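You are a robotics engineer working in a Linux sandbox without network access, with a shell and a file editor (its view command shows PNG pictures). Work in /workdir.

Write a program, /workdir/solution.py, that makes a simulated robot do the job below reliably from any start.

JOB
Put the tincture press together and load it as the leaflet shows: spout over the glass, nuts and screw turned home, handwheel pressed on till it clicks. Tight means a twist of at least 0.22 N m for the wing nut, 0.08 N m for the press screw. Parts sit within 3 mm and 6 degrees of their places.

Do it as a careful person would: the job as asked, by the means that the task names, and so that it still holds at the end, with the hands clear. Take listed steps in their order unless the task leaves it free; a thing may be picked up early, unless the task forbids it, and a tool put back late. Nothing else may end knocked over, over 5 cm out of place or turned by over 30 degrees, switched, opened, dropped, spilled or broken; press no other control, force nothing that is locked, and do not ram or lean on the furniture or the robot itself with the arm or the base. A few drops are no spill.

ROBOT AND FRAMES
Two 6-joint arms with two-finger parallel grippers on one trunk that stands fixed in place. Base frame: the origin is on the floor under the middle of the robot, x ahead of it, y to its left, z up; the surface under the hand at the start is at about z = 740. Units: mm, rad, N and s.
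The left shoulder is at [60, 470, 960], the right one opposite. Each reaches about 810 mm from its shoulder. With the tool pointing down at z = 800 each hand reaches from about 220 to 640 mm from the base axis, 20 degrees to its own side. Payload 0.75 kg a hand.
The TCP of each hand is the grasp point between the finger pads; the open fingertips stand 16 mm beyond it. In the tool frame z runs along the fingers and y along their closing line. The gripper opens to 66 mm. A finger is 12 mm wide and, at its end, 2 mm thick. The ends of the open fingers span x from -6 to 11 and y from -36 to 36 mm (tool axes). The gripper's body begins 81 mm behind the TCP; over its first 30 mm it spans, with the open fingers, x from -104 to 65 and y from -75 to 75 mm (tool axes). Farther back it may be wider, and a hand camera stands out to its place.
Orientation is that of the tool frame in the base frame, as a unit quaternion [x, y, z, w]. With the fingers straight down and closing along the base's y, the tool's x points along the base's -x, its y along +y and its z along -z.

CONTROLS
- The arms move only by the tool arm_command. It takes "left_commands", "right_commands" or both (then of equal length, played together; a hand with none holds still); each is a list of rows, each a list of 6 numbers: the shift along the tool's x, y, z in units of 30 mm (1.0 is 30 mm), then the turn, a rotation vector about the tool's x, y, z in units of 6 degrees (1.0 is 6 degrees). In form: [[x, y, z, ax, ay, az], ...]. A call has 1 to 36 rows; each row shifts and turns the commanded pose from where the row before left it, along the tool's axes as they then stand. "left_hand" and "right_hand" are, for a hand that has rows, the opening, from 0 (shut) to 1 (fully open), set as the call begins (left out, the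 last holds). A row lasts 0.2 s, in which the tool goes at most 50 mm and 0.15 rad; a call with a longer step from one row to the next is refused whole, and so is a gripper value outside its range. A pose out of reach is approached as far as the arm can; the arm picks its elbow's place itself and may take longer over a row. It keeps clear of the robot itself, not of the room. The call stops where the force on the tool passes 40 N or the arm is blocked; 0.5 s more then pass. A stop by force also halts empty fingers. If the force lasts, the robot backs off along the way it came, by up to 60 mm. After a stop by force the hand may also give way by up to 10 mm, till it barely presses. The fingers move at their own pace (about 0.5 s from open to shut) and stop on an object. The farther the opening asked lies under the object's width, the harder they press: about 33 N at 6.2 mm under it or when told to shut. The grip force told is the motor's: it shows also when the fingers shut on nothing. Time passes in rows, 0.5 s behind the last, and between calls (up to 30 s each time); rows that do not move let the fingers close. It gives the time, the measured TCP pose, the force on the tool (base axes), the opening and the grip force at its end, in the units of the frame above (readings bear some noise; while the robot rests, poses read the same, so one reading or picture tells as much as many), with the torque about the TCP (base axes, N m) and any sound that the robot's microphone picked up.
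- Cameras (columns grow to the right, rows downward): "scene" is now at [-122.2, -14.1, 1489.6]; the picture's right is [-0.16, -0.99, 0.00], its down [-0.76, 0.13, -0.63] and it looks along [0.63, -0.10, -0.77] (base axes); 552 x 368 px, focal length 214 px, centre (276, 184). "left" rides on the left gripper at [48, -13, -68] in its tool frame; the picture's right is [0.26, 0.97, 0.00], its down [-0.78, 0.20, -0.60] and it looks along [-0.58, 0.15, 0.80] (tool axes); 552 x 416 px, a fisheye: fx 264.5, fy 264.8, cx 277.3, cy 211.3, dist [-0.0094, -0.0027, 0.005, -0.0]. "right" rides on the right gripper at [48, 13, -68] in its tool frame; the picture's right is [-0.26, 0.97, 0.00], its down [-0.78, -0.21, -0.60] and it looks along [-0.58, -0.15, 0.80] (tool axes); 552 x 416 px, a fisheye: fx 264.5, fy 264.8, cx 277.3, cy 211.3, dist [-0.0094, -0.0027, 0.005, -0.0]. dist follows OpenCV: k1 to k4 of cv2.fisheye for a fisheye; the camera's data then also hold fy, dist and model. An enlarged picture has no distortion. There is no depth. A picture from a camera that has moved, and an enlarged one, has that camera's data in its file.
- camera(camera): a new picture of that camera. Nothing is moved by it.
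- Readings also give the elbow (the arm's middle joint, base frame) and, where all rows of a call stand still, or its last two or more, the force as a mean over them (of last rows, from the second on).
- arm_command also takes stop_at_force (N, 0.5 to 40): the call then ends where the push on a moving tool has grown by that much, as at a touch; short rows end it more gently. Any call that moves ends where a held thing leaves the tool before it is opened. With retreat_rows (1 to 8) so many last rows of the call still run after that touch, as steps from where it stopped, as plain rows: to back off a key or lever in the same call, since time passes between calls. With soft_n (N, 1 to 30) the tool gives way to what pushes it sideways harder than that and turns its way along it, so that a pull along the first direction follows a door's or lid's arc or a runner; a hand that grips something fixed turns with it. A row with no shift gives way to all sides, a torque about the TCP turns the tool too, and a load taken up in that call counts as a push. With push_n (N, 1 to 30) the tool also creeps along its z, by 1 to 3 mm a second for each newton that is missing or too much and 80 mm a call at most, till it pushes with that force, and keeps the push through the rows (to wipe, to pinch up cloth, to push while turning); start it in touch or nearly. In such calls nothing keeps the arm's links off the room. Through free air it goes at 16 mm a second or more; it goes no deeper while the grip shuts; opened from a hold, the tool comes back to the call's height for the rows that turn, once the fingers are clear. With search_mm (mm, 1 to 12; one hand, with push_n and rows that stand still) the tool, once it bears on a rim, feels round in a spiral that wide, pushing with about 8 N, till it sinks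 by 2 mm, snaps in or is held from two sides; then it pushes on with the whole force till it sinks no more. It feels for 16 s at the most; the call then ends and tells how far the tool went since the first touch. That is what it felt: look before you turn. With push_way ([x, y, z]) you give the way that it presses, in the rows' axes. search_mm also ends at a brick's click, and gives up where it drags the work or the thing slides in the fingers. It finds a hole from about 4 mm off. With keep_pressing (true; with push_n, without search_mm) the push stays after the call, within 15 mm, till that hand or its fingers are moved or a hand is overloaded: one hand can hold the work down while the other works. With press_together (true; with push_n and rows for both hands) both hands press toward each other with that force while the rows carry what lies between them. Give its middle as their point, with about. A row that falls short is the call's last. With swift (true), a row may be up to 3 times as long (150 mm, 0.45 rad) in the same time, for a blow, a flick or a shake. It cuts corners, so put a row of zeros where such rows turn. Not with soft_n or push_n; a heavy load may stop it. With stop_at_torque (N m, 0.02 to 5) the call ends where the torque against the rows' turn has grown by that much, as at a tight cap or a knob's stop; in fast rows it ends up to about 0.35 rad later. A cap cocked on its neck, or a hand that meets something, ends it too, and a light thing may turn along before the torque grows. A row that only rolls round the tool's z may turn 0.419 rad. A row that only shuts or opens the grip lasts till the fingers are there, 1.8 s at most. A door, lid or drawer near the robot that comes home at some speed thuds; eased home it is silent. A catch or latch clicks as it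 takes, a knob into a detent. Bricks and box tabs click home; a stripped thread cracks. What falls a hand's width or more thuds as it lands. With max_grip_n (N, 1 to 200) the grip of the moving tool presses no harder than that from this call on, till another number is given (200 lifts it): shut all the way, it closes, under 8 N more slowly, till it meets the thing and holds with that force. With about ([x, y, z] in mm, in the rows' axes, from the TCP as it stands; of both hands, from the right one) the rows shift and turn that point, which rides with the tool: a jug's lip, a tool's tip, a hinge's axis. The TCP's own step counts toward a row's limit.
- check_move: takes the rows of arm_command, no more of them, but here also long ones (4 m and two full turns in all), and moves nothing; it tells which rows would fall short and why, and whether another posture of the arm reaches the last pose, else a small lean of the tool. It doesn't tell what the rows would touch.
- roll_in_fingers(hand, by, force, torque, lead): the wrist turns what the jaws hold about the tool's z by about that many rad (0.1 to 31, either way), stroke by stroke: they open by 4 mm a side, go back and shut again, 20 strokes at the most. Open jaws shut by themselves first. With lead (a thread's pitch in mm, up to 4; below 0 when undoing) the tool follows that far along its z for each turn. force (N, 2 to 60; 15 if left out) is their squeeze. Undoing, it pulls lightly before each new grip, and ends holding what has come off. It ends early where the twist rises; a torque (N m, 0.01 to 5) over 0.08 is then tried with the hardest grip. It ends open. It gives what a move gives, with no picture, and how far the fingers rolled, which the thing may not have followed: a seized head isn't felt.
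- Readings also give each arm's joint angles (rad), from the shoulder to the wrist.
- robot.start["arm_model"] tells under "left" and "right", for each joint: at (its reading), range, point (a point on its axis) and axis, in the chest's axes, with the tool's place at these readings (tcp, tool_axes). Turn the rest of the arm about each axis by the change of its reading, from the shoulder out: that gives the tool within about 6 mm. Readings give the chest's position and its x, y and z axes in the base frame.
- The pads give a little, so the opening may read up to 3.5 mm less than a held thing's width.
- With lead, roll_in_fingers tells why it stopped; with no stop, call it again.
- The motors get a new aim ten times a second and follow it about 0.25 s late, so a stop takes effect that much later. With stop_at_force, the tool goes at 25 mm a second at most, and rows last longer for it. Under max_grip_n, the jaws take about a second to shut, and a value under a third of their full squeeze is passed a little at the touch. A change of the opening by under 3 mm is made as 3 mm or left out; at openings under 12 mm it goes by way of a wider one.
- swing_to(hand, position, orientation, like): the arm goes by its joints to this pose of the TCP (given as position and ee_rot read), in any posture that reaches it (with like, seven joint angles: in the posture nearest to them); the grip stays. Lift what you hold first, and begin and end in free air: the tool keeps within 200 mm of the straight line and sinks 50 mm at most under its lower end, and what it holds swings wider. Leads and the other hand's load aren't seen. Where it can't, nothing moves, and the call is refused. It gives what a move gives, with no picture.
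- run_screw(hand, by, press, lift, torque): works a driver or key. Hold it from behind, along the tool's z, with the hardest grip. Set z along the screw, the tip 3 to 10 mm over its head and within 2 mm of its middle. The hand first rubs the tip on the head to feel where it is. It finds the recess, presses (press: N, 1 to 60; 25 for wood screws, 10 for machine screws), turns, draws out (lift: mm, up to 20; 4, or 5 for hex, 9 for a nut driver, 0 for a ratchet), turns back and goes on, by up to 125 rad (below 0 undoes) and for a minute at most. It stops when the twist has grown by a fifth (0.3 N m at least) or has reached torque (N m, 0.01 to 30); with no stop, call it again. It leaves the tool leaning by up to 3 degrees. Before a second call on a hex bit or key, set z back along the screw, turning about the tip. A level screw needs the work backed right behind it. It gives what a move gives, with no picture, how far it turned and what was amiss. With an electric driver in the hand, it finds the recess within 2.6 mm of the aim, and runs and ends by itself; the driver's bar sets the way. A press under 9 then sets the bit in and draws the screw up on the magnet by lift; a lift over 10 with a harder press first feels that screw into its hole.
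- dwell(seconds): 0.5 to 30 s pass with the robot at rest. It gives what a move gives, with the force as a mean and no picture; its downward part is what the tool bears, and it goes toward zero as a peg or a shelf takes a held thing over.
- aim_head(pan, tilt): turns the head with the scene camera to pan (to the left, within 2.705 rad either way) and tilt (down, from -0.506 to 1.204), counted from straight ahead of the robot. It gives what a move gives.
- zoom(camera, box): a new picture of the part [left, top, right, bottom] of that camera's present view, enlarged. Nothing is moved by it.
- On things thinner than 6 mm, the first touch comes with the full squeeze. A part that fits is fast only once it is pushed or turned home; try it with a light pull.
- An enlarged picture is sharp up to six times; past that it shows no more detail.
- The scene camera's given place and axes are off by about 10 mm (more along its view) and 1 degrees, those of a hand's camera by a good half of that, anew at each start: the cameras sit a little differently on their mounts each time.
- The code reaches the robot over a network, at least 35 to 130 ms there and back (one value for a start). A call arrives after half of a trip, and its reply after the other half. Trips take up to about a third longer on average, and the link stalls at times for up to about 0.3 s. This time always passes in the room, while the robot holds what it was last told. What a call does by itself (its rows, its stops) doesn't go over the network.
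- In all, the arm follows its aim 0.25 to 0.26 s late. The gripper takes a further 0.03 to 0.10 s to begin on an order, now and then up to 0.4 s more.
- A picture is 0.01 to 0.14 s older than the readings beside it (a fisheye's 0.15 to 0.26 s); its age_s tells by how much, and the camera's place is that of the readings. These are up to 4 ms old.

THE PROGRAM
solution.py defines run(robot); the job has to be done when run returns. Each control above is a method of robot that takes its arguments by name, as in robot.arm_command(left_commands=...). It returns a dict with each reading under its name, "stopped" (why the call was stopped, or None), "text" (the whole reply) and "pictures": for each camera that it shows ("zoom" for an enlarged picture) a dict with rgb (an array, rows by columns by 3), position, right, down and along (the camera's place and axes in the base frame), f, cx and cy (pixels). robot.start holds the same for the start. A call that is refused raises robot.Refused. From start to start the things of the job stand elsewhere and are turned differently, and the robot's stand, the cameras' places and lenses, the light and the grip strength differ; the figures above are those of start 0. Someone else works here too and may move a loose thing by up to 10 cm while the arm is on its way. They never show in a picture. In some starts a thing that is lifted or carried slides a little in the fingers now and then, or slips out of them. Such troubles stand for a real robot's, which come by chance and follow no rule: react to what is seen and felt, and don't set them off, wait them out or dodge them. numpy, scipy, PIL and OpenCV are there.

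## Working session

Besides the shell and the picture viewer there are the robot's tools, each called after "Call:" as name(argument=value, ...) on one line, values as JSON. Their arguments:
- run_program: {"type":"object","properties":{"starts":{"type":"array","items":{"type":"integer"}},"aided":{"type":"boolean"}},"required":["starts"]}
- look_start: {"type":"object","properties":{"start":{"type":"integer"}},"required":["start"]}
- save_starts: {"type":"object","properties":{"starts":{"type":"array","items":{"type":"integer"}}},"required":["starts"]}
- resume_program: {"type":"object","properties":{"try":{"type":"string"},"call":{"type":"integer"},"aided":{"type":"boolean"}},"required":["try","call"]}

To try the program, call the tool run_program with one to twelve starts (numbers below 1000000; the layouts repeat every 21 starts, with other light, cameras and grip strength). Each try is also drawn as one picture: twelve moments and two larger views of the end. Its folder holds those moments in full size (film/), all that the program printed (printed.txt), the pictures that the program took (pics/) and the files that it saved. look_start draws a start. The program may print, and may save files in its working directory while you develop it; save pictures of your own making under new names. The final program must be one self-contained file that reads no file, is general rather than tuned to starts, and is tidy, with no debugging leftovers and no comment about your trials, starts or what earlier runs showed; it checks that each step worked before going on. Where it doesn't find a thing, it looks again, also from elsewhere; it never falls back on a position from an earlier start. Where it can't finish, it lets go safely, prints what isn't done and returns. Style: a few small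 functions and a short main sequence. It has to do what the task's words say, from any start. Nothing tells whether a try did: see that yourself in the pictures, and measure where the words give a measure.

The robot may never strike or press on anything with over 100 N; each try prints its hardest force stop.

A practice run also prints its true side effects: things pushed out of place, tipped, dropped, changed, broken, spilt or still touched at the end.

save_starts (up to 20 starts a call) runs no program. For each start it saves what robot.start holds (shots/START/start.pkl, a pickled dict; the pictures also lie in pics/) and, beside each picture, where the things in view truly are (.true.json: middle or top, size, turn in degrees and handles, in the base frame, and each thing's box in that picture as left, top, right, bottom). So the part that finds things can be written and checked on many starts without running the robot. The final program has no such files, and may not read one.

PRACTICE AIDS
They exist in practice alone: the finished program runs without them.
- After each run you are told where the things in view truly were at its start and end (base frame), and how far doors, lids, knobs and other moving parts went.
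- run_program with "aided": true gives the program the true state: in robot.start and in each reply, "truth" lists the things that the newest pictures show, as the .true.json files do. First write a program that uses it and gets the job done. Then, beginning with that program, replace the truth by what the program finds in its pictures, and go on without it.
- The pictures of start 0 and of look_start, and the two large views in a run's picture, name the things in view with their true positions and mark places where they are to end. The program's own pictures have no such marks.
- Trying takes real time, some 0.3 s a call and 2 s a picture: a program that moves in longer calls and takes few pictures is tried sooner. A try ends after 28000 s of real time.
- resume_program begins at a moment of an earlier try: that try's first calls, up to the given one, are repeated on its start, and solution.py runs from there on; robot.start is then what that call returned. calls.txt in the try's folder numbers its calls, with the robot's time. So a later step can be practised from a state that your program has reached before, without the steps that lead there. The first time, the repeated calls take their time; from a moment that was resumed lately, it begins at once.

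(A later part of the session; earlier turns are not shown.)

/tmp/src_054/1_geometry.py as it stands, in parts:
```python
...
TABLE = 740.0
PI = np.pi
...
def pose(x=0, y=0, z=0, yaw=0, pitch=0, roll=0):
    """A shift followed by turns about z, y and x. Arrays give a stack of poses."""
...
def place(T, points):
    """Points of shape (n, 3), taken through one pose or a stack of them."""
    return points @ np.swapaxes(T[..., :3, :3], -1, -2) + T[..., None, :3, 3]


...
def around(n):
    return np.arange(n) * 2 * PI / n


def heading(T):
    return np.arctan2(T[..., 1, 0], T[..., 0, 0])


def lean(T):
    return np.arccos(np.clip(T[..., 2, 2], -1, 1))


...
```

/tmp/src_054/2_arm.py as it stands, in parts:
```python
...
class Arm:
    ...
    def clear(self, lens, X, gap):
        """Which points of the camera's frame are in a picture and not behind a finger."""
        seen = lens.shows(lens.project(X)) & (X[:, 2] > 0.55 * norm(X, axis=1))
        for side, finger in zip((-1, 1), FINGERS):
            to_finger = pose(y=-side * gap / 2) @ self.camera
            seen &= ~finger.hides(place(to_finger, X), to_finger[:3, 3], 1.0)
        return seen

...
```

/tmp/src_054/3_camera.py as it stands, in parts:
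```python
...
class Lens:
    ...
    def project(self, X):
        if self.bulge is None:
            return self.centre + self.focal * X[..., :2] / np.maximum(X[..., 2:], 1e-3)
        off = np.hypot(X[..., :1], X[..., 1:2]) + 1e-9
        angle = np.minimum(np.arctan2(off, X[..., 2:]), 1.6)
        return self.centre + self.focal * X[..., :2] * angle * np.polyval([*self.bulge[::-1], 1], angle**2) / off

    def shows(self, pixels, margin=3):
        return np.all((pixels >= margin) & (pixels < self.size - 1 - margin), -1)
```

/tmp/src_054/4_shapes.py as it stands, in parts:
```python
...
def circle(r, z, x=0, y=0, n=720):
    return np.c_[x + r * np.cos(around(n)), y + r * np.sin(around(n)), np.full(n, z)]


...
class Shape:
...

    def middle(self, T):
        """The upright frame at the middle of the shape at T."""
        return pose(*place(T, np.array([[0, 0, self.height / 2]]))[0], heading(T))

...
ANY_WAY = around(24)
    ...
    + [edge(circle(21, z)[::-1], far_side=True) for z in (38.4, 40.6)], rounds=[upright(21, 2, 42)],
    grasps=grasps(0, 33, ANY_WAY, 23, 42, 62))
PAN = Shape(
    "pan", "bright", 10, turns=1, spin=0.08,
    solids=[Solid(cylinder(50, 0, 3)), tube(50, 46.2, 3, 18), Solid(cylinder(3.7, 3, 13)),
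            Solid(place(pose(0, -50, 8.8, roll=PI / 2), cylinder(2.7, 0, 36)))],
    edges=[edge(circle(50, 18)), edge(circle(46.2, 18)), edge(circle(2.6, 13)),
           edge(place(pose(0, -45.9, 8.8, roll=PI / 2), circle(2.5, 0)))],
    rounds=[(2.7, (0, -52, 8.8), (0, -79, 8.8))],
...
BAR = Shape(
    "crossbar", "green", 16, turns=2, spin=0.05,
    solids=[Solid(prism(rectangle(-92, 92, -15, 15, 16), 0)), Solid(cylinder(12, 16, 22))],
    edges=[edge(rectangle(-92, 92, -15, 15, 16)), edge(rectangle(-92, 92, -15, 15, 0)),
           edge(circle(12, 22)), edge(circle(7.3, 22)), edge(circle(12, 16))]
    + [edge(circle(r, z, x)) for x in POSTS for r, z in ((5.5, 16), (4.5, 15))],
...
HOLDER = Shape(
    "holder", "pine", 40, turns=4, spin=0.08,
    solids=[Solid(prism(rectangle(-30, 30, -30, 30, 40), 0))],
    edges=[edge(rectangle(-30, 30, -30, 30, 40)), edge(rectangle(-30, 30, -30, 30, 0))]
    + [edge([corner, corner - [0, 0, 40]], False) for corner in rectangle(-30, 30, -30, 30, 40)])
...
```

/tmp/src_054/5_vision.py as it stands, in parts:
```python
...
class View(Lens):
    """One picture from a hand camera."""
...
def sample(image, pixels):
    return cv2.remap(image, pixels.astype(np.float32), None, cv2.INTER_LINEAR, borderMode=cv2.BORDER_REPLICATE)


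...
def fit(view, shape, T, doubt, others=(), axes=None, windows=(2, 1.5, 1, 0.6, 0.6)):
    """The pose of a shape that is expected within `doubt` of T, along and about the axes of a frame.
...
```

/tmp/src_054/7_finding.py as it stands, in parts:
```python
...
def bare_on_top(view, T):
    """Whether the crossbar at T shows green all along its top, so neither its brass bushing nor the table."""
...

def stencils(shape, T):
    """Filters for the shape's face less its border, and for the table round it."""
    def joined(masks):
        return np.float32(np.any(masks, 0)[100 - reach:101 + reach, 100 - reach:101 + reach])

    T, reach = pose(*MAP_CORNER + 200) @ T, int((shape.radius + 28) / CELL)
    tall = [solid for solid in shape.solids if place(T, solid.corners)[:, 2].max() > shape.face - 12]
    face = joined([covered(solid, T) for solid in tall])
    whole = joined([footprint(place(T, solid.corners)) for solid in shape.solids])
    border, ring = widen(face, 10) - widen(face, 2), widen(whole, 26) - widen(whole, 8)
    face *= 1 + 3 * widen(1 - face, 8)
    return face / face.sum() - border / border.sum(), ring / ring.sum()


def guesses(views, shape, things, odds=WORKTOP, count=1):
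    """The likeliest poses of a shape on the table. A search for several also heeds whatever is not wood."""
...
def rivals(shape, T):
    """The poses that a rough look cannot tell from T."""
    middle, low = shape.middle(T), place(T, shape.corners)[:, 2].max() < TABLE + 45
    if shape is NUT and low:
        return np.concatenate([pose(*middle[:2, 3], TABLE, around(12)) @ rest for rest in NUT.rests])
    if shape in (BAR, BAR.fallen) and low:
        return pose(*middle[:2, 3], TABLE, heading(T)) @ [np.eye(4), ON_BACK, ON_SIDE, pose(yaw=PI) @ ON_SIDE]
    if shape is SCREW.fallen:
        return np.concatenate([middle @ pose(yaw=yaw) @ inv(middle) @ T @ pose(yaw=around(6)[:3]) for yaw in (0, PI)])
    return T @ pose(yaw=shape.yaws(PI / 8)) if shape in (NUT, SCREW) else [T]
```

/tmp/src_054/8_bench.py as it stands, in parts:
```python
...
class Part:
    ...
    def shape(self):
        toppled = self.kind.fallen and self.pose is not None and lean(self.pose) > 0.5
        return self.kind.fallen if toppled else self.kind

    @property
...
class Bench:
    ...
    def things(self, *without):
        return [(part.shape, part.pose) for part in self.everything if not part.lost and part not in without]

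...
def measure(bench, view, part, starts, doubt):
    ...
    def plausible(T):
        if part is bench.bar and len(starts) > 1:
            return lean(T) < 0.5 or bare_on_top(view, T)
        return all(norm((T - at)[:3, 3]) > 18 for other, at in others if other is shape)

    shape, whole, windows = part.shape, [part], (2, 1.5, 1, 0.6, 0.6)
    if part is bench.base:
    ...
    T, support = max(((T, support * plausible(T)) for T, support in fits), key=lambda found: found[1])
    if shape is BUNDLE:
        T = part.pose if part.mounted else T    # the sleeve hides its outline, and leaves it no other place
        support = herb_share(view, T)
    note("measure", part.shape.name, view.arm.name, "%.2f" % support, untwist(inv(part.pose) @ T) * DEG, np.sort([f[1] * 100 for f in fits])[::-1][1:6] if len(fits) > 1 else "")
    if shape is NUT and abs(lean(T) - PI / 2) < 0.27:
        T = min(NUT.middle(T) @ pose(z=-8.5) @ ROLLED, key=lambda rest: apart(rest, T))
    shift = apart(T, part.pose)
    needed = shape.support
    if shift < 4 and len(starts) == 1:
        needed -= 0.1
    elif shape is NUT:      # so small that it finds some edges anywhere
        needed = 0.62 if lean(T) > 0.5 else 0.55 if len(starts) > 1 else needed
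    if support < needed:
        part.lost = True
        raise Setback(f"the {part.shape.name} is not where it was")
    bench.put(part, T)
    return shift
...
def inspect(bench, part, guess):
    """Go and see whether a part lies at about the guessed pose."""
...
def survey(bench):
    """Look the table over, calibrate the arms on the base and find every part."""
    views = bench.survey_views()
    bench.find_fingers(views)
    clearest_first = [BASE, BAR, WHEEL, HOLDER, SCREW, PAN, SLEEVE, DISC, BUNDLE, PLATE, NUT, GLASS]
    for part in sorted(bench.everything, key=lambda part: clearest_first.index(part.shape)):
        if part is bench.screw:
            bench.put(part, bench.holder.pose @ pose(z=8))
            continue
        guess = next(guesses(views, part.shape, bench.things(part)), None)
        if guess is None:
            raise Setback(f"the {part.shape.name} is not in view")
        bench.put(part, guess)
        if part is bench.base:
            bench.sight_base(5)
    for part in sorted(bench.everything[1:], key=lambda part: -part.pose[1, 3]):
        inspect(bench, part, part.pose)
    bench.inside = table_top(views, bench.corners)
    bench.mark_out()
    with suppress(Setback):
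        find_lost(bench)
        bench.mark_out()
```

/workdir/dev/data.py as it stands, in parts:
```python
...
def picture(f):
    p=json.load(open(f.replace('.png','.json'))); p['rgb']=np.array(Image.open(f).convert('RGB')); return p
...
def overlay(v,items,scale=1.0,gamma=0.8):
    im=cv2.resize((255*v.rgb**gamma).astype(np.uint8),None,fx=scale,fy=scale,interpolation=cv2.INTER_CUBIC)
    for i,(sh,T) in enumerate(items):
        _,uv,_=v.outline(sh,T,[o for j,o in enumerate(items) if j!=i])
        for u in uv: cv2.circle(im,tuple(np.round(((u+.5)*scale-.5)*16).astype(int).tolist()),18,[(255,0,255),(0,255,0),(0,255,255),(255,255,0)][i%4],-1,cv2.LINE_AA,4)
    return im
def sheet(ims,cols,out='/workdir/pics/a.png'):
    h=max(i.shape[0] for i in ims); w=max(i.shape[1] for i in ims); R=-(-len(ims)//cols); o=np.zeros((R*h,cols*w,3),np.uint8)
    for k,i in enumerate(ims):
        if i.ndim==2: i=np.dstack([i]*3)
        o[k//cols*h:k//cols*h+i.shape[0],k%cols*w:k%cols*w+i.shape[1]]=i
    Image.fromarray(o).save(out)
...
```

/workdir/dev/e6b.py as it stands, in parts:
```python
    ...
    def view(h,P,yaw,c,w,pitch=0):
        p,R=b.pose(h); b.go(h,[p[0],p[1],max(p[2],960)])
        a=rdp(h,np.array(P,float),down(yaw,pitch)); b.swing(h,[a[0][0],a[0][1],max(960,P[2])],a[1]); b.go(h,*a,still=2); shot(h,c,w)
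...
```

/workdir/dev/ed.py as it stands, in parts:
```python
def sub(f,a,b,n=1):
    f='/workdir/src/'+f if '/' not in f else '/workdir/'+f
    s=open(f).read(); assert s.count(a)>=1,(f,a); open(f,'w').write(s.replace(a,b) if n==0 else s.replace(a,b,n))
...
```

View /workdir/pics/a.png

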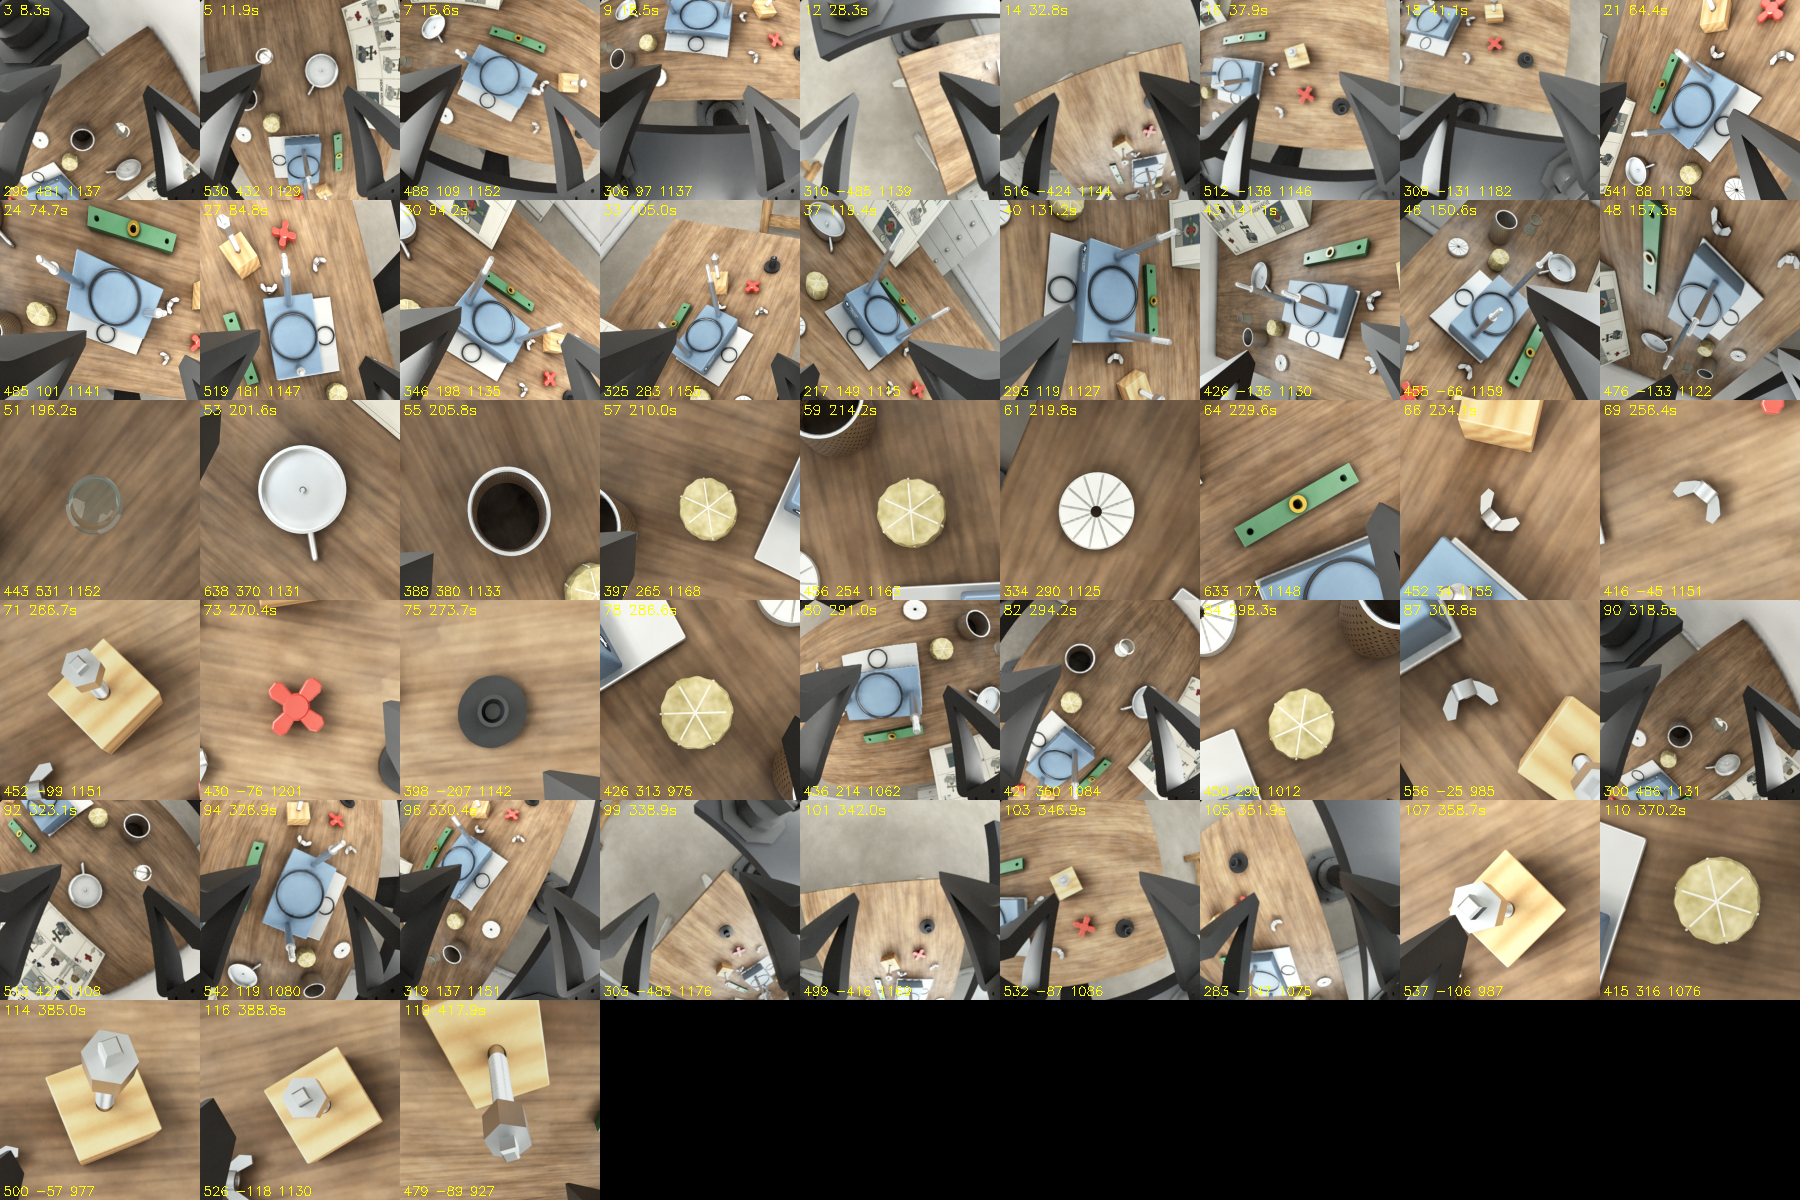

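```bash
cd /workdir/dev; cat ed.py; cat ../src/1_geometry.py | sed -n 1,90p; cat ../src/3_camera.py; python3 - <<'E'
from ed import *
sub('4_shapes.py','''    grasps=grasps(0, 33, ANY_WAY, 23, 42, 62))
''','''    grasps=grasps(0, 33, ANY_WAY, 23, 42, 62))
TOPPLED = pose(z=21, roll=PI / 2) @ pose(z=-22)
GLASS.fallen = replace(
    GLASS, rests=(TOPPLED,), leans=(np.eye(4), *(pose(z=21 * abs(np.sin(tip)), roll=tip) for tip in (-0.2, 0.2))),
    grasps=GLASS.grasps + grasps(0, 21, around(2) + PI / 2, 5, 42, 62, (0, 0.3, 0.55, 0.7, 0.85), inv(TOPPLED),
                                 firm=False))
''')
sub('7_finding.py','''def stencils(shape, T):''','''def shows_band(view, T):
    """Whether the red band under the rim shows along the upper side of the glass lying at T."""
    band = place(T, circle(21, 39.5, n=40))
    X = place(inv(view.pose), band[band[:, 2] > band[:, 2].mean() + 10])
    red, green, blue = sample(view.rgb, view.project(X)[None])[0].T
    return np.sum((red > 1.7 * green) & (blue > 0.75 * green)) > max(view.arm.clear(view, X, view.gap).sum() / 2, 4)


def stencils(shape, T):''')
sub('7_finding.py','''    if shape in (BAR, BAR.fallen) and low:''','''    if shape in (GLASS, GLASS.fallen) and middle[2, 3] < TABLE + 27:
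        return np.concatenate([[pose(*middle[:2, 3], TABLE)], pose(*middle[:2, 3], TABLE, around(16)) @ TOPPLED])
    if shape in (BAR, BAR.fallen) and low:''')
sub('8_bench.py','''            return lean(T) < 0.5 or bare_on_top(view, T)
''','''            return lean(T) < 0.5 or bare_on_top(view, T)
        if part.kind is GLASS and len(starts) > 1:
            return lean(T) < 0.5 or shows_band(view, T)
''')
sub('8_bench.py','''        guess = next(guesses(views, part.shape, bench.things(part)), None)
''','''        if part is bench.holder:    # its pine is much like the herbs, so only its outline tells which is which
            places = guesses(views, HOLDER, bench.things(part), count=3)
            guess = next((part.pose for T in places if inspect(bench, part, T)), None)
        else:
            guess = next(guesses(views, part.shape, bench.things(part)), None)
''')
E
ls ../runs/054_start292/pics | tail -5; cat ../runs/054_start292/pics/$(ls ../runs/054_start292/pics | grep json | tail -3 | head -1); cat ../src/9s_base.py
```

```text
def sub(f,a,b,n=1):
    f='/workdir/src/'+f if '/' not in f else '/workdir/'+f
    s=open(f).read(); assert s.count(a)>=1,(f,a); open(f,'w').write(s.replace(a,b) if n==0 else s.replace(a,b,n))
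def cut(f,a,b,new):
    f='/workdir/src/'+f; s=open(f).read(); i=s.index(a); j=s.index(b,i) if b else len(s); open(f,'w').write(s[:i]+new+s[j:])
"""Assemble and load the tincture press with two camera-guided arms.

Lengths are in mm and angles in rad. Poses are 4 x 4 matrices, or stacks of them.
"""
from contextlib import suppress
from dataclasses import dataclass, field, replace
from functools import lru_cache

import cv2
import numpy as np
from numpy.linalg import inv, norm
from scipy.ndimage import gaussian_filter1d
from scipy.optimize import least_squares
from scipy.spatial import ConvexHull
from scipy.spatial.transform import Rotation

TABLE = 740.0
PI = np.pi
RANDOM = np.random.default_rng(0)


class Setback(Exception):
    """A step did not work; it may after another look."""


class OutOfReach(Setback):
    """No way was found to carry a part."""


# ---------------------------------------------------------------- geometry

def pose(x=0, y=0, z=0, yaw=0, pitch=0, roll=0):
    """A shift followed by turns about z, y and x. Arrays give a stack of poses."""
    v = np.stack(np.broadcast_arrays(x, y, z, yaw, pitch, roll), -1).astype(float)
    T = np.zeros(v.shape[:-1] + (4, 4))
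    turns = Rotation.from_euler("ZYX", v.reshape(-1, 6)[:, 3:]).as_matrix()
    T[..., :3, :3] = turns.reshape(v.shape[:-1] + (3, 3))
    T[..., :3, 3], T[..., 3, 3] = v[..., :3], 1
    return T


def twist(v):
    """The pose of a shift and a rotation vector."""
    v = np.asarray(v, float)
    T = np.zeros(v.shape[:-1] + (4, 4))
    T[..., :3, :3] = Rotation.from_rotvec(v[..., 3:]).as_matrix()
    T[..., :3, 3], T[..., 3, 3] = v[..., :3], 1
    return T


def untwist(T):
    return np.concatenate([T[..., :3, 3], Rotation.from_matrix(T[..., :3, :3]).as_rotvec()], -1)


def place(T, points):
    """Points of shape (n, 3), taken through one pose or a stack of them."""
    return points @ np.swapaxes(T[..., :3, :3], -1, -2) + T[..., None, :3, 3]


def unit(v):
    return v / norm(v)


def mesh(*axes):
    """Every combination of the values, as one flat array for each axis."""
    return [a.ravel() for a in np.meshgrid(*axes, indexing="ij")]


def around(n):
    return np.arange(n) * 2 * PI / n


def heading(T):
    return np.arctan2(T[..., 1, 0], T[..., 0, 0])


def lean(T):
    return np.arccos(np.clip(T[..., 2, 2], -1, 1))


def apart(A, B):
    """How far two poses differ: their height counts half and their turn at a lever of 40 mm."""
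    return norm(np.r_[(A - B)[:3, 3] * [1, 1, 0.5], untwist(inv(A) @ B)[3:] * 40])


# ---------------------------------------------------------------- cameras

class Lens:
    """The projection of one picture, fisheye or not, and the camera's pose as the robot gives it."""

    def __init__(self, picture):
        self.focal = np.array([picture["f"], picture.get("fy", picture["f"])])
        self.centre = np.array([picture["cx"], picture["cy"]]) - 0.5
        self.size = np.array(picture["rgb"].shape[1::-1])
        self.bulge = picture["dist"] if picture.get("model") == "fisheye" else None
        axes = Rotation.from_matrix(np.transpose([picture[k] for k in ("right", "down", "along")]))
        self.given = twist(np.r_[picture["position"], axes.as_rotvec()])

    def project(self, X):
        if self.bulge is None:
            return self.centre + self.focal * X[..., :2] / np.maximum(X[..., 2:], 1e-3)
        off = np.hypot(X[..., :1], X[..., 1:2]) + 1e-9
        angle = np.minimum(np.arctan2(off, X[..., 2:]), 1.6)
        return self.centre + self.focal * X[..., :2] * angle * np.polyval([*self.bulge[::-1], 1], angle**2) / off

    def shows(self, pixels, margin=3):
        return np.all((pixels >= margin) & (pixels < self.size - 1 - margin), -1)


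731_zoom.png
733_zoom.json
733_zoom.png
735_zoom.json
735_zoom.png
{"position": [669.1, 309.5, 1017.4], "right": [-0.1069, -0.8746, 0.4729], "down": [-0.9728, 0.1903, 0.132], "along": [-0.2054, -0.4459, -0.8712], "f": 1124.3, "cx": 444.1, "cy": 651.7, "age_s": 0.249}# ---------------------------------------------------------------- sliding the base within reach

WORKED_AT = np.array([(0, AXIS_Y, 0), (POSTS[0], AXIS_Y, 0), (POSTS[1], AXIS_Y, 0), (0, GLASS_Y, 0)])
UPRIGHT_REACH = np.array([525, 540, 540, 575])      # of a hand that points down at each of those points
BALANCE, SPREAD = np.array([0, 15, 0]), 85          # the middle and the radius of the base's friction on the table


@dataclass(eq=False)
class Pull:
    """A straight pull at one of the posts, and the poses that the base passes through."""
    cost: float
    arm: Arm
    post: np.ndarray
    shift: np.ndarray
    path: np.ndarray


def track(bases, point):
    return place(bases, point[None])[..., 0, :2]


def shortfall(bench, bases):
    """For each pose of the base, by how much the arms fall short of the work on it."""
    far = bench.from_shoulders(place(bases, WORKED_AT))
    screw = np.maximum(far[..., 0, :] - 650, bench.from_shoulders(bench.screw.pose[:3, 3]) - 700).min(-1)
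    return np.maximum((far.min(-1) - UPRIGHT_REACH).max(-1), screw)


def slides(start, post, shifts, count=12):
    """The poses that the base passes through, trailing like a cart, as its post is pulled by each of the shifts."""
    yaws, lever = [np.full(len(shifts), heading(start))], complex(*(post - BALANCE)[:2])
    for _ in range(count):
        across = np.imag(np.conj(lever * np.exp(1j * yaws[-1])) * (shifts @ [1, 1j]))
        yaws.append(yaws[-1] + across / count / (SPREAD**2 + abs(lever) ** 2))
    line = track(start, post) + shifts[:, None] * np.linspace(0, 1, count + 1)[:, None]
    return pose(line[..., 0], line[..., 1], TABLE, np.transpose(yaws)) @ pose(*-post)


def gaps(paths, part):
    """How far the base's foot keeps from a part at each pose of the paths."""
    outline = np.vstack([part.shape.corners[::2], part.shape.edges[::8, :3]])
    return (abs(place(inv(paths) @ part.pose, outline)[..., :2]) - [100, 86]).max(-1).min(-1)


def margins(bench, bases):
    """How far the base's foot keeps inside the table's edge at each of the poses."""
    return bench.inside[cells(place(bases, rectangle(-100, 100, -86, 86, 0)))].min(-1)


def in_the_way(paths, part):
    """For each path, by how much it comes too near to a part."""
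    gap = gaps(paths, part)
    return (np.minimum(gap[..., :1] - 3 + 2.5 * np.arange(gap.shape[-1]), 22) - gap).max(-1).clip(0, None)


def strain(arm, post, paths):
    """What each path asks of an arm, which is weak about its shoulder's upright axis."""
    out, runs = (track(paths, post) - arm.shoulder[:2]) @ [1, 1j], np.diff(track(paths, BALANCE) @ [1, 1j])
    drags = runs / np.hypot(abs(runs), SPREAD * np.diff(np.unwrap(heading(paths))))
    lever = abs(np.imag(np.conj(out[:, 1:]) * drags)).max(1) * 1.1**arm.stalls
    return np.where((lever < 425) & (abs(out).max(1) < 790), 0.6 * np.maximum(lever - 330, 0), np.inf)


def pulls(bench, start, slack):
    """The pulls that spare the holder, keep to the table and end at most `slack` short of the arms' reach."""
    for post in WORKED_AT[1:3]:
        shifts = np.transpose(mesh(np.arange(220, 640, 20), np.arange(-360, 420, 20))) - track(start, post)
        paths = slides(start, post, shifts)
        keep = (norm(shifts, axis=1) > 15) & (shortfall(bench, paths[:, -1]) < slack)
        if not keep.any():
            continue
        shifts, paths = shifts[keep], paths[keep]
        gap, margin = gaps(paths, bench.holder), margins(bench, paths)
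        safe = np.all((gap >= np.minimum(gap[:, :1] - 0.5, 10)) & (margin >= np.minimum(margin[:, :1], -10)), 1)
        pushed = shifts @ unit(start[:2, :3] @ post) < -0.85 * norm(shifts, axis=1)     # it may then swing either way
        costs = (RELAY + 0.03 * norm(shifts, axis=1) + 10 * abs(heading(inv(start) @ paths[:, -1])) + 40 * pushed
                 + 3 * in_the_way(paths, bench.holder) + 2 * np.maximum(25 - margin[:, -1], 0))
        for arm in bench.arms:
            totals = np.where(safe, costs + strain(arm, post, paths), np.inf)
            yield from (Pull(totals[n], arm, post, shifts[n], paths[n]) for n in np.flatnonzero(totals < np.inf))


def rated(bench, courses):
    """Each course of pulls with its cost, that of clearing its way and that of working where it ends."""
    if not courses:
        return []
    paths = np.array([np.concatenate([pull.path for pull in course]) for course in courses])
    short, centre = shortfall(bench, paths[:, -1]), bench.from_shoulders(track(paths[:, -1], WORKED_AT[0]))
    costs = np.array([sum(pull.cost for pull in course) for course in courses])
    costs += 2 * np.maximum(short + 28, 0) + 300 * (short > -5)
    for part in bench.parts:
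        far = bench.from_shoulders(part.pose[:3, 3])
        stretch = 0.15 * (np.maximum(centre - 560, 0) + np.maximum(far - 560, 0)).min(1)
        if part is bench.screw:
            costs += 3 * stretch
        else:
            costs += np.where(in_the_way(paths, part), RELAY, np.minimum(stretch, RELAY))
    return sorted(zip(costs, courses), key=lambda option: option[0])


def post_grasp(bench, pull):
    """The cost and the grasp with which the arm keeps the most room all through a pull."""
    grips = np.split(np.array(BASE.grasps), 2)[int(pull.post[0] > 0)]
    fixed = [(HOLDER, bench.holder.pose), (SCREW, bench.screw.pose)]
    terrains = (Terrain([(BASE, T)] + fixed, bench.beyond) for T in pull.path[::6])
    costs = np.max([efforts(pull.arm, grips, pose(*share * pull.shift) @ pull.path[:1], terrain)[0]
                    for share, terrain in zip((0, 0.5, 1), terrains)], 0)
    return costs.min(), grips[costs.argmin()]


def plan_slide(bench):
    """The best course of one or two pulls."""
    options = rated(bench, [[pull] for pull in pulls(bench, bench.base.pose, np.inf)])
    stops = {(*(first.path[-1, :2, 3] // 60), heading(first.path[-1]) // 0.8): first for _, (first,) in options[::-1]}
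    for first in stops.values():
        options += rated(bench, [[first, pull] for pull in pulls(bench, first.path[-1], -5)])[:3]
    best, grasp_cost = (np.inf, None), lru_cache(None)(lambda pull: post_grasp(bench, pull)[0])
    for cost, course in sorted(options, key=lambda option: option[0])[:200]:
        if cost + 15 > best[0]:
            break
        cost, end = cost + sum(map(grasp_cost, course)), course[-1].path[-1]
        if cost < best[0] and (shortfall(bench, end) > 0 or outlook(bench, bench.screw, end) < 60):
            best = cost, course
            note("slide", "%.0f" % cost, *[(p.arm.name[0], "%.0f+%.0f" % (p.cost, grasp_cost(p)), p.shift.round().tolist()) for p in course], end[:2, 3], "turn %.0f" % (57.3 * heading(inv(bench.base.pose) @ end)), "short %.0f" % shortfall(bench, end))
    if best[1] is None:
        raise Setback("no hand can slide the base within reach")
    return best[1]


def clear_way(bench, path):
    """Move the parts that lie in the base's path, or that no hand could take to the press at its end."""
    one, other = (part for part in bench.parts if part.shape is NUT)
    if (one.pose - other.pose)[1, 3] * (path[-1] @ (one.seat - other.seat))[1, 3] < 0:
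        one.seat, other.seat = other.seat, one.seat
    swept = [(BASE, T) for T in path] + [(FRAME, path[-1])]
    for part in bench.parts:
        staying = np.inf if in_the_way(path, part) else min(outlook(bench, part, path[-1]), 100)
        if staying > 60 and part is not bench.screw:
            make_room(bench, part, swept, path[-1])
            set_aside(bench, part, swept, path[-1], staying)


def slide(bench, pull):
    """Pull the base by a post; stop short if it is about to leave the table or to push something."""
    base, arm, post, grasp = bench.base, pull.arm, pull.post, post_grasp(bench, pull)[1]
    from_tool = (base.pose @ (pose(*post) - grasp.tool))[:2, 3]
    pushed = [part for part in bench.parts if part is not bench.screw and in_the_way(pull.path, part)]

    def safe(ahead):
        guess = slides(base.pose, post, np.array([arm.tool[:2, 3] + from_tool - track(base.pose, post)]))[0, -1]
        T, support = fit(arm.look(), BASE, guess, [6, 6, 3, 0.02, 0.02, 0.1],
                         axes=guess @ pose(*post), windows=(3, 2, 1.5))
        base.pose = pose(*T[:2, 3], TABLE, heading(T)) if support > BASE.support else guess
        step = slides(base.pose, post, ahead[None])[0, ::12]
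        now, then = np.transpose([margins(bench, step) + 25]
                                 + [gaps(step, part) for part in bench.everything[1:] if part not in pushed])
        note("track", "%.2f" % support, untwist(inv(guess) @ T) * DEG, now.min().round(), then.min().round())
        return np.all(then > np.minimum(now - 1, 4))

    drag(bench, arm, base, grasp, pull.shift, safe)
    for part in bench.everything:
        part.lost = part is base or part in pushed or gaps(base.pose, part) < 10
    find_lost(bench)
    note("SLID", untwist(inv(pull.path[-1]) @ bench.base.pose) * DEG, "short %.0f" % shortfall(bench, bench.base.pose), "margin", margins(bench, base.pose))


def bring_base_near(bench):
    """Slide the base to where upright hands reach its studs and its screw."""
    for _ in range(10):
        if shortfall(bench, bench.base.pose) <= 0 and outlook(bench, bench.screw, bench.base.pose) < 90:
            bench.sight_base(3)
            return clear_way(bench, bench.base.pose[None])
        course = plan_slide(bench)
        clear_way(bench, np.concatenate([pull.path for pull in course]))
        checkpoint(bench, "slide")
        slide(bench, course[0])
    raise Setback("the base does not come within reach")
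```

```bash
cd /workdir/dev; python3 - <<'E'
from ed import *
sub('7_finding.py','''        return np.concatenate([[pose(*middle[:2, 3], TABLE)], pose(*middle[:2, 3], TABLE, around(16)) @ TOPPLED])''',
'''        return np.concatenate([[T, pose(*middle[:2, 3], TABLE)], pose(*middle[:2, 3], TABLE, around(16)) @ TOPPLED])''')
E
cat > t40.py <<'E'
from data import *
import S
run='/workdir/runs/054_start292'
fs=sorted(glob.glob(run+'/pics/*.png'),key=lambda f:int(os.path.basename(f).split('_')[0]))[3:]
calls=[int(l.split()[0]) for l in open(run+'/calls.txt') if l.split()[-1] in('zoom','camera')]
class FA:
    read=np.zeros(6); gap=66; offsets=np.zeros(6); mount_error=np.zeros(6); camera=np.eye(4); name='x'
    def forward(s,q): return np.eye(4)
    def clear(s,lens,X,gap): return lens.shows(lens.project(X))
ims=[]
for c,f in zip(calls,fs):
    if not 'zoom' in f or not(c>284 or c in (271,273) or c<80): continue
    p=picture(f); v=View(FA(),p)
    rgb=v.rgb; red=(rgb[...,0]>1.7*rgb[...,1])&(rgb[...,2]>0.75*rgb[...,1])
    u=(v.size/2-v.centre)/v.focal; d=v.pose[:3,:3]@np.r_[u,1]; o=v.pose[:3,3]; P=o+d*(TABLE+21-o[2])/d[2]
    if np.hypot(P[0]-420,P[1]+157)>60 or red.mean()<0.001 or red.mean()>.06: continue
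    T0=pose(*P[:2],TABLE); t=time.time()
    fits=[fit(v,GLASS,T,[7,7,3,.008,.008,.2*(lean(T)>.5)]) for T in rivals(GLASS,T0)]
    ok=[lean(T)<.5 or shows_band(v,T) for T,s in fits]
    T,s=max(((T,s*k) for (T,s),k in zip(fits,ok)),key=lambda x:x[1])
    print(c,P[:2].round(),'%.2f lean %.2f head %.2f'%(s,lean(T),heading(T)),GLASS.middle(T)[:3,3].round(),' '.join('%d%s'%(100*s,'*' if k else '') for (T,s),k in zip(fits,ok)),'%.1fs'%(time.time()-t),flush=True)
    ims.append(cv2.resize(overlay(v,[(GLASS,T)]),(400,400)))
    if len(ims)>=12: break
sheet(ims,4)
E
python3 t40.py
```

```text
271 [ 396. -145.] 0.54 lean 0.01 head -0.00 [ 393. -153.  764.] 54* 52* 24 24 20 21 26 25 13 14 14 20 22 24 28 22 30 24 2.5s
273 [ 397. -147.] 0.48 lean 0.01 head -0.00 [ 394. -154.  765.] 47* 47* 22 20 28 20 31 26 18 24 20 14 22 21 24 21 26 25 2.4s
285 [ 393. -131.] 0.14 lean 0.00 head 0.00 [ 415. -137.  762.] 13* 10* 11 18 11 9 30 32 31 10 10 13 12 5 15 10 14 29 2.4s
291 [ 418. -157.] 0.56 lean 1.57 head 1.58 [ 425. -157.  763.] 38* 34* 42 43 42 56* 54* 28 32 35 37 38 30 56 48 55 46 42 2.2s
313 [ 421. -162.] 0.46 lean 1.57 head 1.55 [ 428. -162.  760.] 19* 14* 32 46 45* 45* 45* 46* 16 35 35 33 31 38 45 40 21 34 2.3s
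319 [ 450. -160.] 0.52 lean 1.57 head 1.58 [ 427. -149.  757.] 31* 30* 40 32 50* 50* 51* 51* 30* 24 25 22 11 44 43 42 13 23 2.4s
330 [ 396. -135.] 0.24 lean 0.00 head 0.00 [ 432. -142.  763.] 11* 23* 22 14 16 8 18 18 10 10 10 12 9 7 13 12 14 10 2.3s
337 [ 429. -174.] 0.49 lean 1.57 head 1.66 [ 432. -169.  757.] 19* 19* 32 31 36 48* 45* 43* 41* 28 28 30 29 36 39 40 27 34 2.3s
360 [ 423. -162.] 0.54 lean 1.57 head 1.58 [ 422. -160.  758.] 18* 23* 44 44 48* 48* 48* 54* 13 32 35 31 12 53 51 53 30 46 2.5s
373 [ 394. -134.] 0.28 lean 0.00 head 0.00 [ 431. -136.  763.] 8* 28* 14 11 10 9 20 20 14 8 12 13 8 4 10 8 18 22 2.5s
382 [ 444. -180.] 0.56 lean 1.58 head 1.70 [ 444. -168.  755.] 18* 18* 30 24 30 56* 42* 53* 16 14 30 24 23 25 22 23 23 30 2.8s
407 [ 434. -131.] 0.41 lean 1.58 head 1.57 [ 427. -139.  760.] 16* 23* 19 22 24 40* 34* 33* 41* 22 25 22 28 33 32 32 18 23 2.9s
```

View /workdir/pics/a.png

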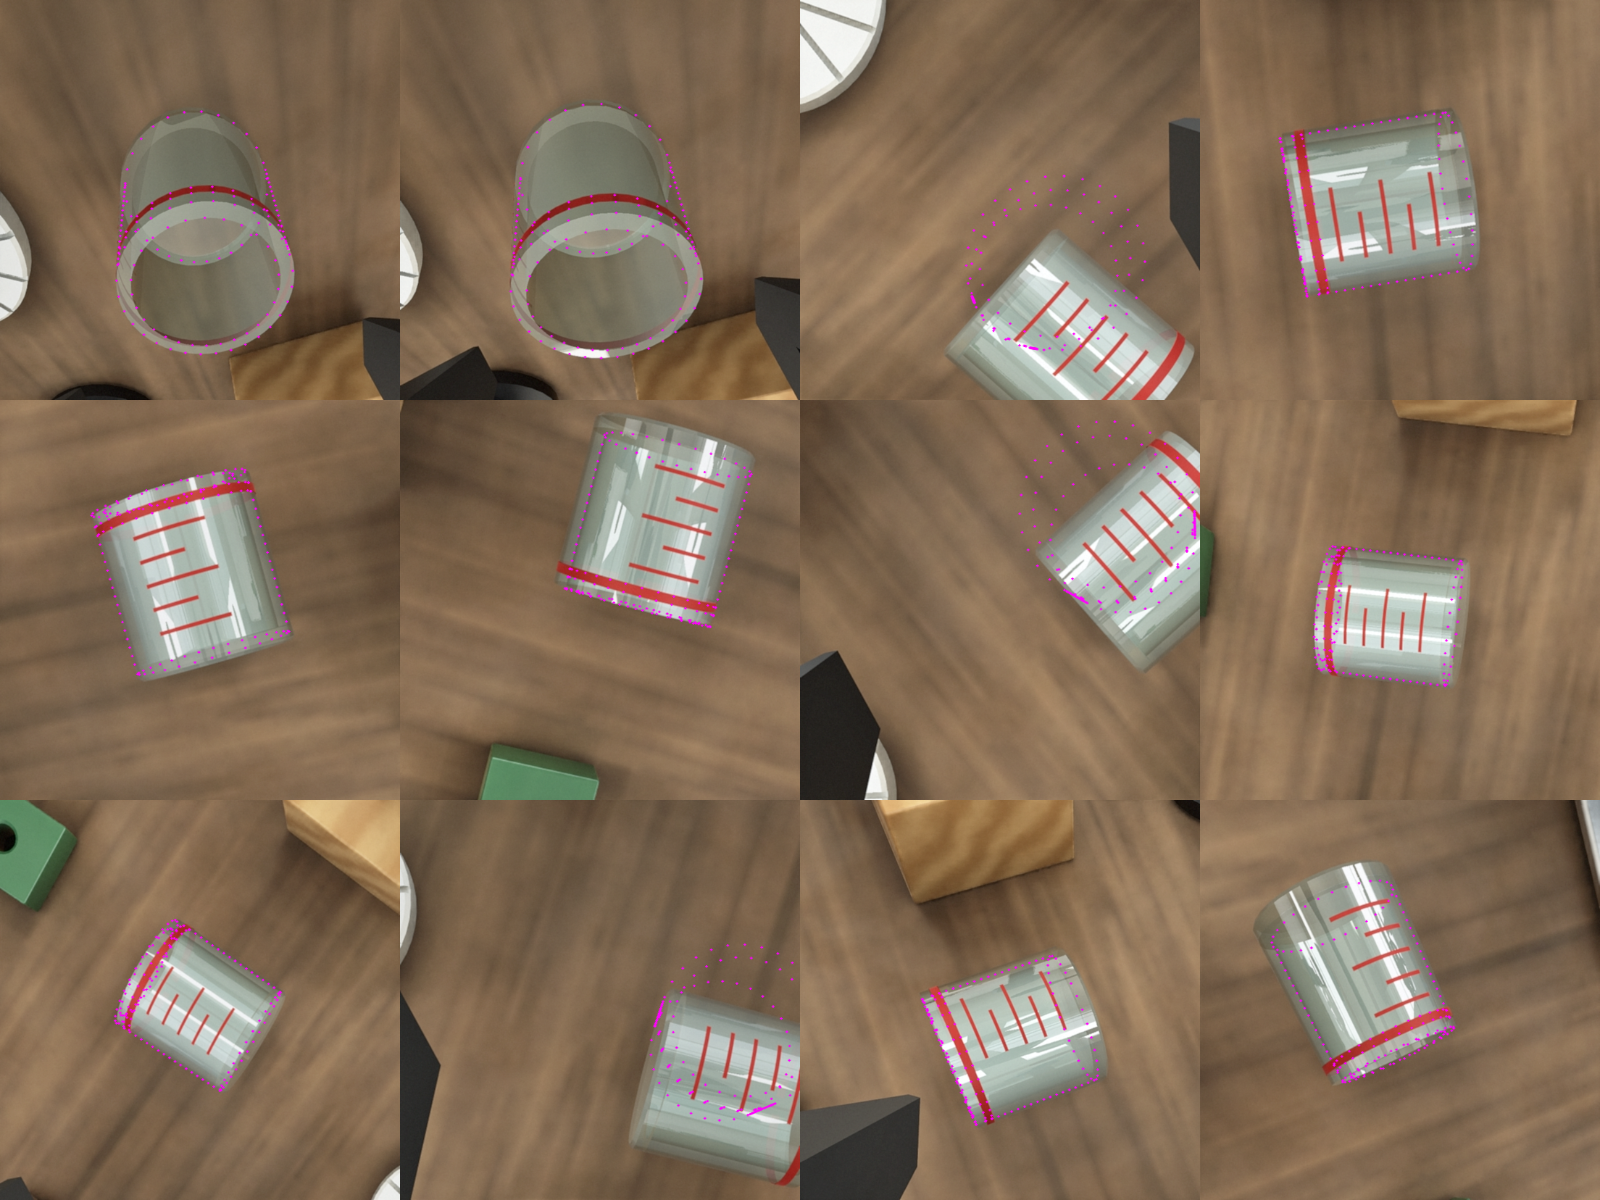

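```bash
cd /workdir/dev; python3 - <<'E'
from ed import *
sub('4_shapes.py','''GLASS, rests=(TOPPLED,), leans=(np.eye(4), *(pose(z=21 * abs(np.sin(tip)), roll=tip) for tip in (-0.2, 0.2))),''',
'''GLASS, support=0.45, rests=(TOPPLED,), leans=(np.eye(4), *pose(z=4.2, roll=[-0.2, 0.2])),''')
sub('4_shapes.py','''    def middle(self, T):''','''    def at(self, T):
        """The shape as it stands or lies at T."""
        return self.fallen if self.fallen and lean(T) > 0.5 else self

    def middle(self, T):''')
sub('8_bench.py','''        toppled = self.kind.fallen and self.pose is not None and lean(self.pose) > 0.5
        return self.kind.fallen if toppled else self.kind
''','''        return self.kind if self.pose is None else self.kind.at(self.pose)
''')
sub('8_bench.py','needed = shape.support\n','needed = part.kind.at(T).support\n')
E
cat note.py all.py; cat ../build.sh
```

```text
NOTES = []; CHECKS = {}; FIRST = [0]; DEG = np.array([1, 1, 1, 57.3, 57.3, 57.3])
def calls(): return FIRST[0] + len(LOG.log) - 1
def note(*a):
    NOTES.append(' '.join(str(np.round(x, 1)) if isinstance(x, np.ndarray) else str(x) for x in (calls(),) + a))
def snapshot(b):
    h = b.hold
    return dict(call=calls(), beyond=b.beyond.astype(np.float16)[::4, ::4], inside=b.inside.astype(np.float16)[::2, ::2], bases=list(b.bases), seat=b.wheel.seat, seats=[p.seat for p in b.parts], holder_shift=b.holder_shift.copy(),
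                sightings=[(b.arms.index(v.arm), v.read, v.in_tool, T, n) for v, T, n in b.sightings],
                arms=[{k: np.copy(v) for k, v in vars(a).items() if k in ('offsets', 'mount_error', 'sag', 'aim', 'plan', 'way', 'fingers_seen', 'heard_snap')} for a in b.arms],
                parts=[(p.pose, p.mounted, p.lost) for p in b.everything],
                hold=h and (b.arms.index(h.arm), b.parts.index(h.part), h.grasp.__dict__, h.in_tool, h.origin))
def restore(b, st):
    import types
    for a, d in zip(b.arms, st['arms']): vars(a).update(d)
    for p, (T, m, l) in zip(b.everything, st['parts']): p.pose, p.mounted, p.lost = T, m, l
    b.beyond = st['beyond'].astype(np.float32).repeat(4, 0).repeat(4, 1); b.bases = st['bases']; b.inside = st['inside'].astype(np.float32).repeat(2, 0).repeat(2, 1) if 'inside' in st else b.inside; b.wheel.seat = st['seat']; b.holder_shift = st.get('holder_shift', np.zeros(2))
    for p, T in zip(b.parts, st.get('seats', [])): p.seat = T
    b.sightings = [(types.SimpleNamespace(arm=b.arms[a], read=r, in_tool=i), T, n) for a, r, i, T, n in st['sightings']]
    if st['hold']:
        a, p, g, T, o = st['hold']; h = b.hold = Hold.__new__(Hold)
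        h.arm, h.part, h.grasp, h.shape, h.in_tool, h.origin = b.arms[a], b.parts[p], Grasp(**g), b.parts[p].shape, T, o
def checkpoint(b, name): CHECKS[name] = snapshot(b); note('CHECKPOINT', name)
def wrap(body, resume=None):
    """resume: (run folder, checkpoint name or None)"""
    def run(robot):
        global LOG
        t0 = time.time(); LOG = Logged(robot); origin = robot.start
        if resume:
            folder = '/workdir/runs/' + resume[0]
            whole = pickle.load(open(folder + '/state.pkl', 'rb')); st = whole['checks'][resume[1]] if resume[1] else whole
            FIRST[0] = st['call']; origin = whole['origin']
            now = LOG.start; LOG.start = origin; b = Bench(LOG); LOG.start = now
            for a in b.arms: a.take(now if 'left_position' in now else origin)
            restore(b, st)
        else: b = Bench(LOG)
        try: body(b)
        except Exception: import traceback; NOTES.append(traceback.format_exc()); print(NOTES[-1].splitlines()[-1])
        LOG.save(); open('notes.txt', 'w').write('\n'.join(NOTES) + '\n')
        pickle.dump(dict(snapshot(b), checks=CHECKS, origin=origin), open('state.pkl', 'wb'))
        print('real %d' % (time.time() - t0), sum('SETBACK' in n for n in NOTES), 'setbacks', resource.getrusage(0).ru_maxrss // 1000, 'MB')
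    return run

plain_run, PlainBench = run, Bench
def whole(b):
    global Bench
    Bench = lambda robot: b
    plain_run(None)
def work(bench, first):
    if first < 2: persist(bench, bring_base_near)
    for n, part in list(enumerate(bench.parts))[max(first - 2, 0):]:
        checkpoint(bench, "step%d" % (n + 2)); persist(bench, mount, part)
    for arm in bench.arms: bench.park(arm)
run = wrap(whole)
#!/bin/bash
# build.sh [dev files...] : joins the modules; without arguments, the development lines are left out
cd /workdir
if [ $# -gt 0 ]; then cat src/*.py dev/harness.py > solution.py; for f in "$@"; do cat dev/$f >> solution.py; done
else cat src/*.py | grep -vE '^\s*(note|tell|checkpoint)\(' > solution.py; fi
python3 -c "import solution" && wc -l solution.py
python3 dev/names.py
```

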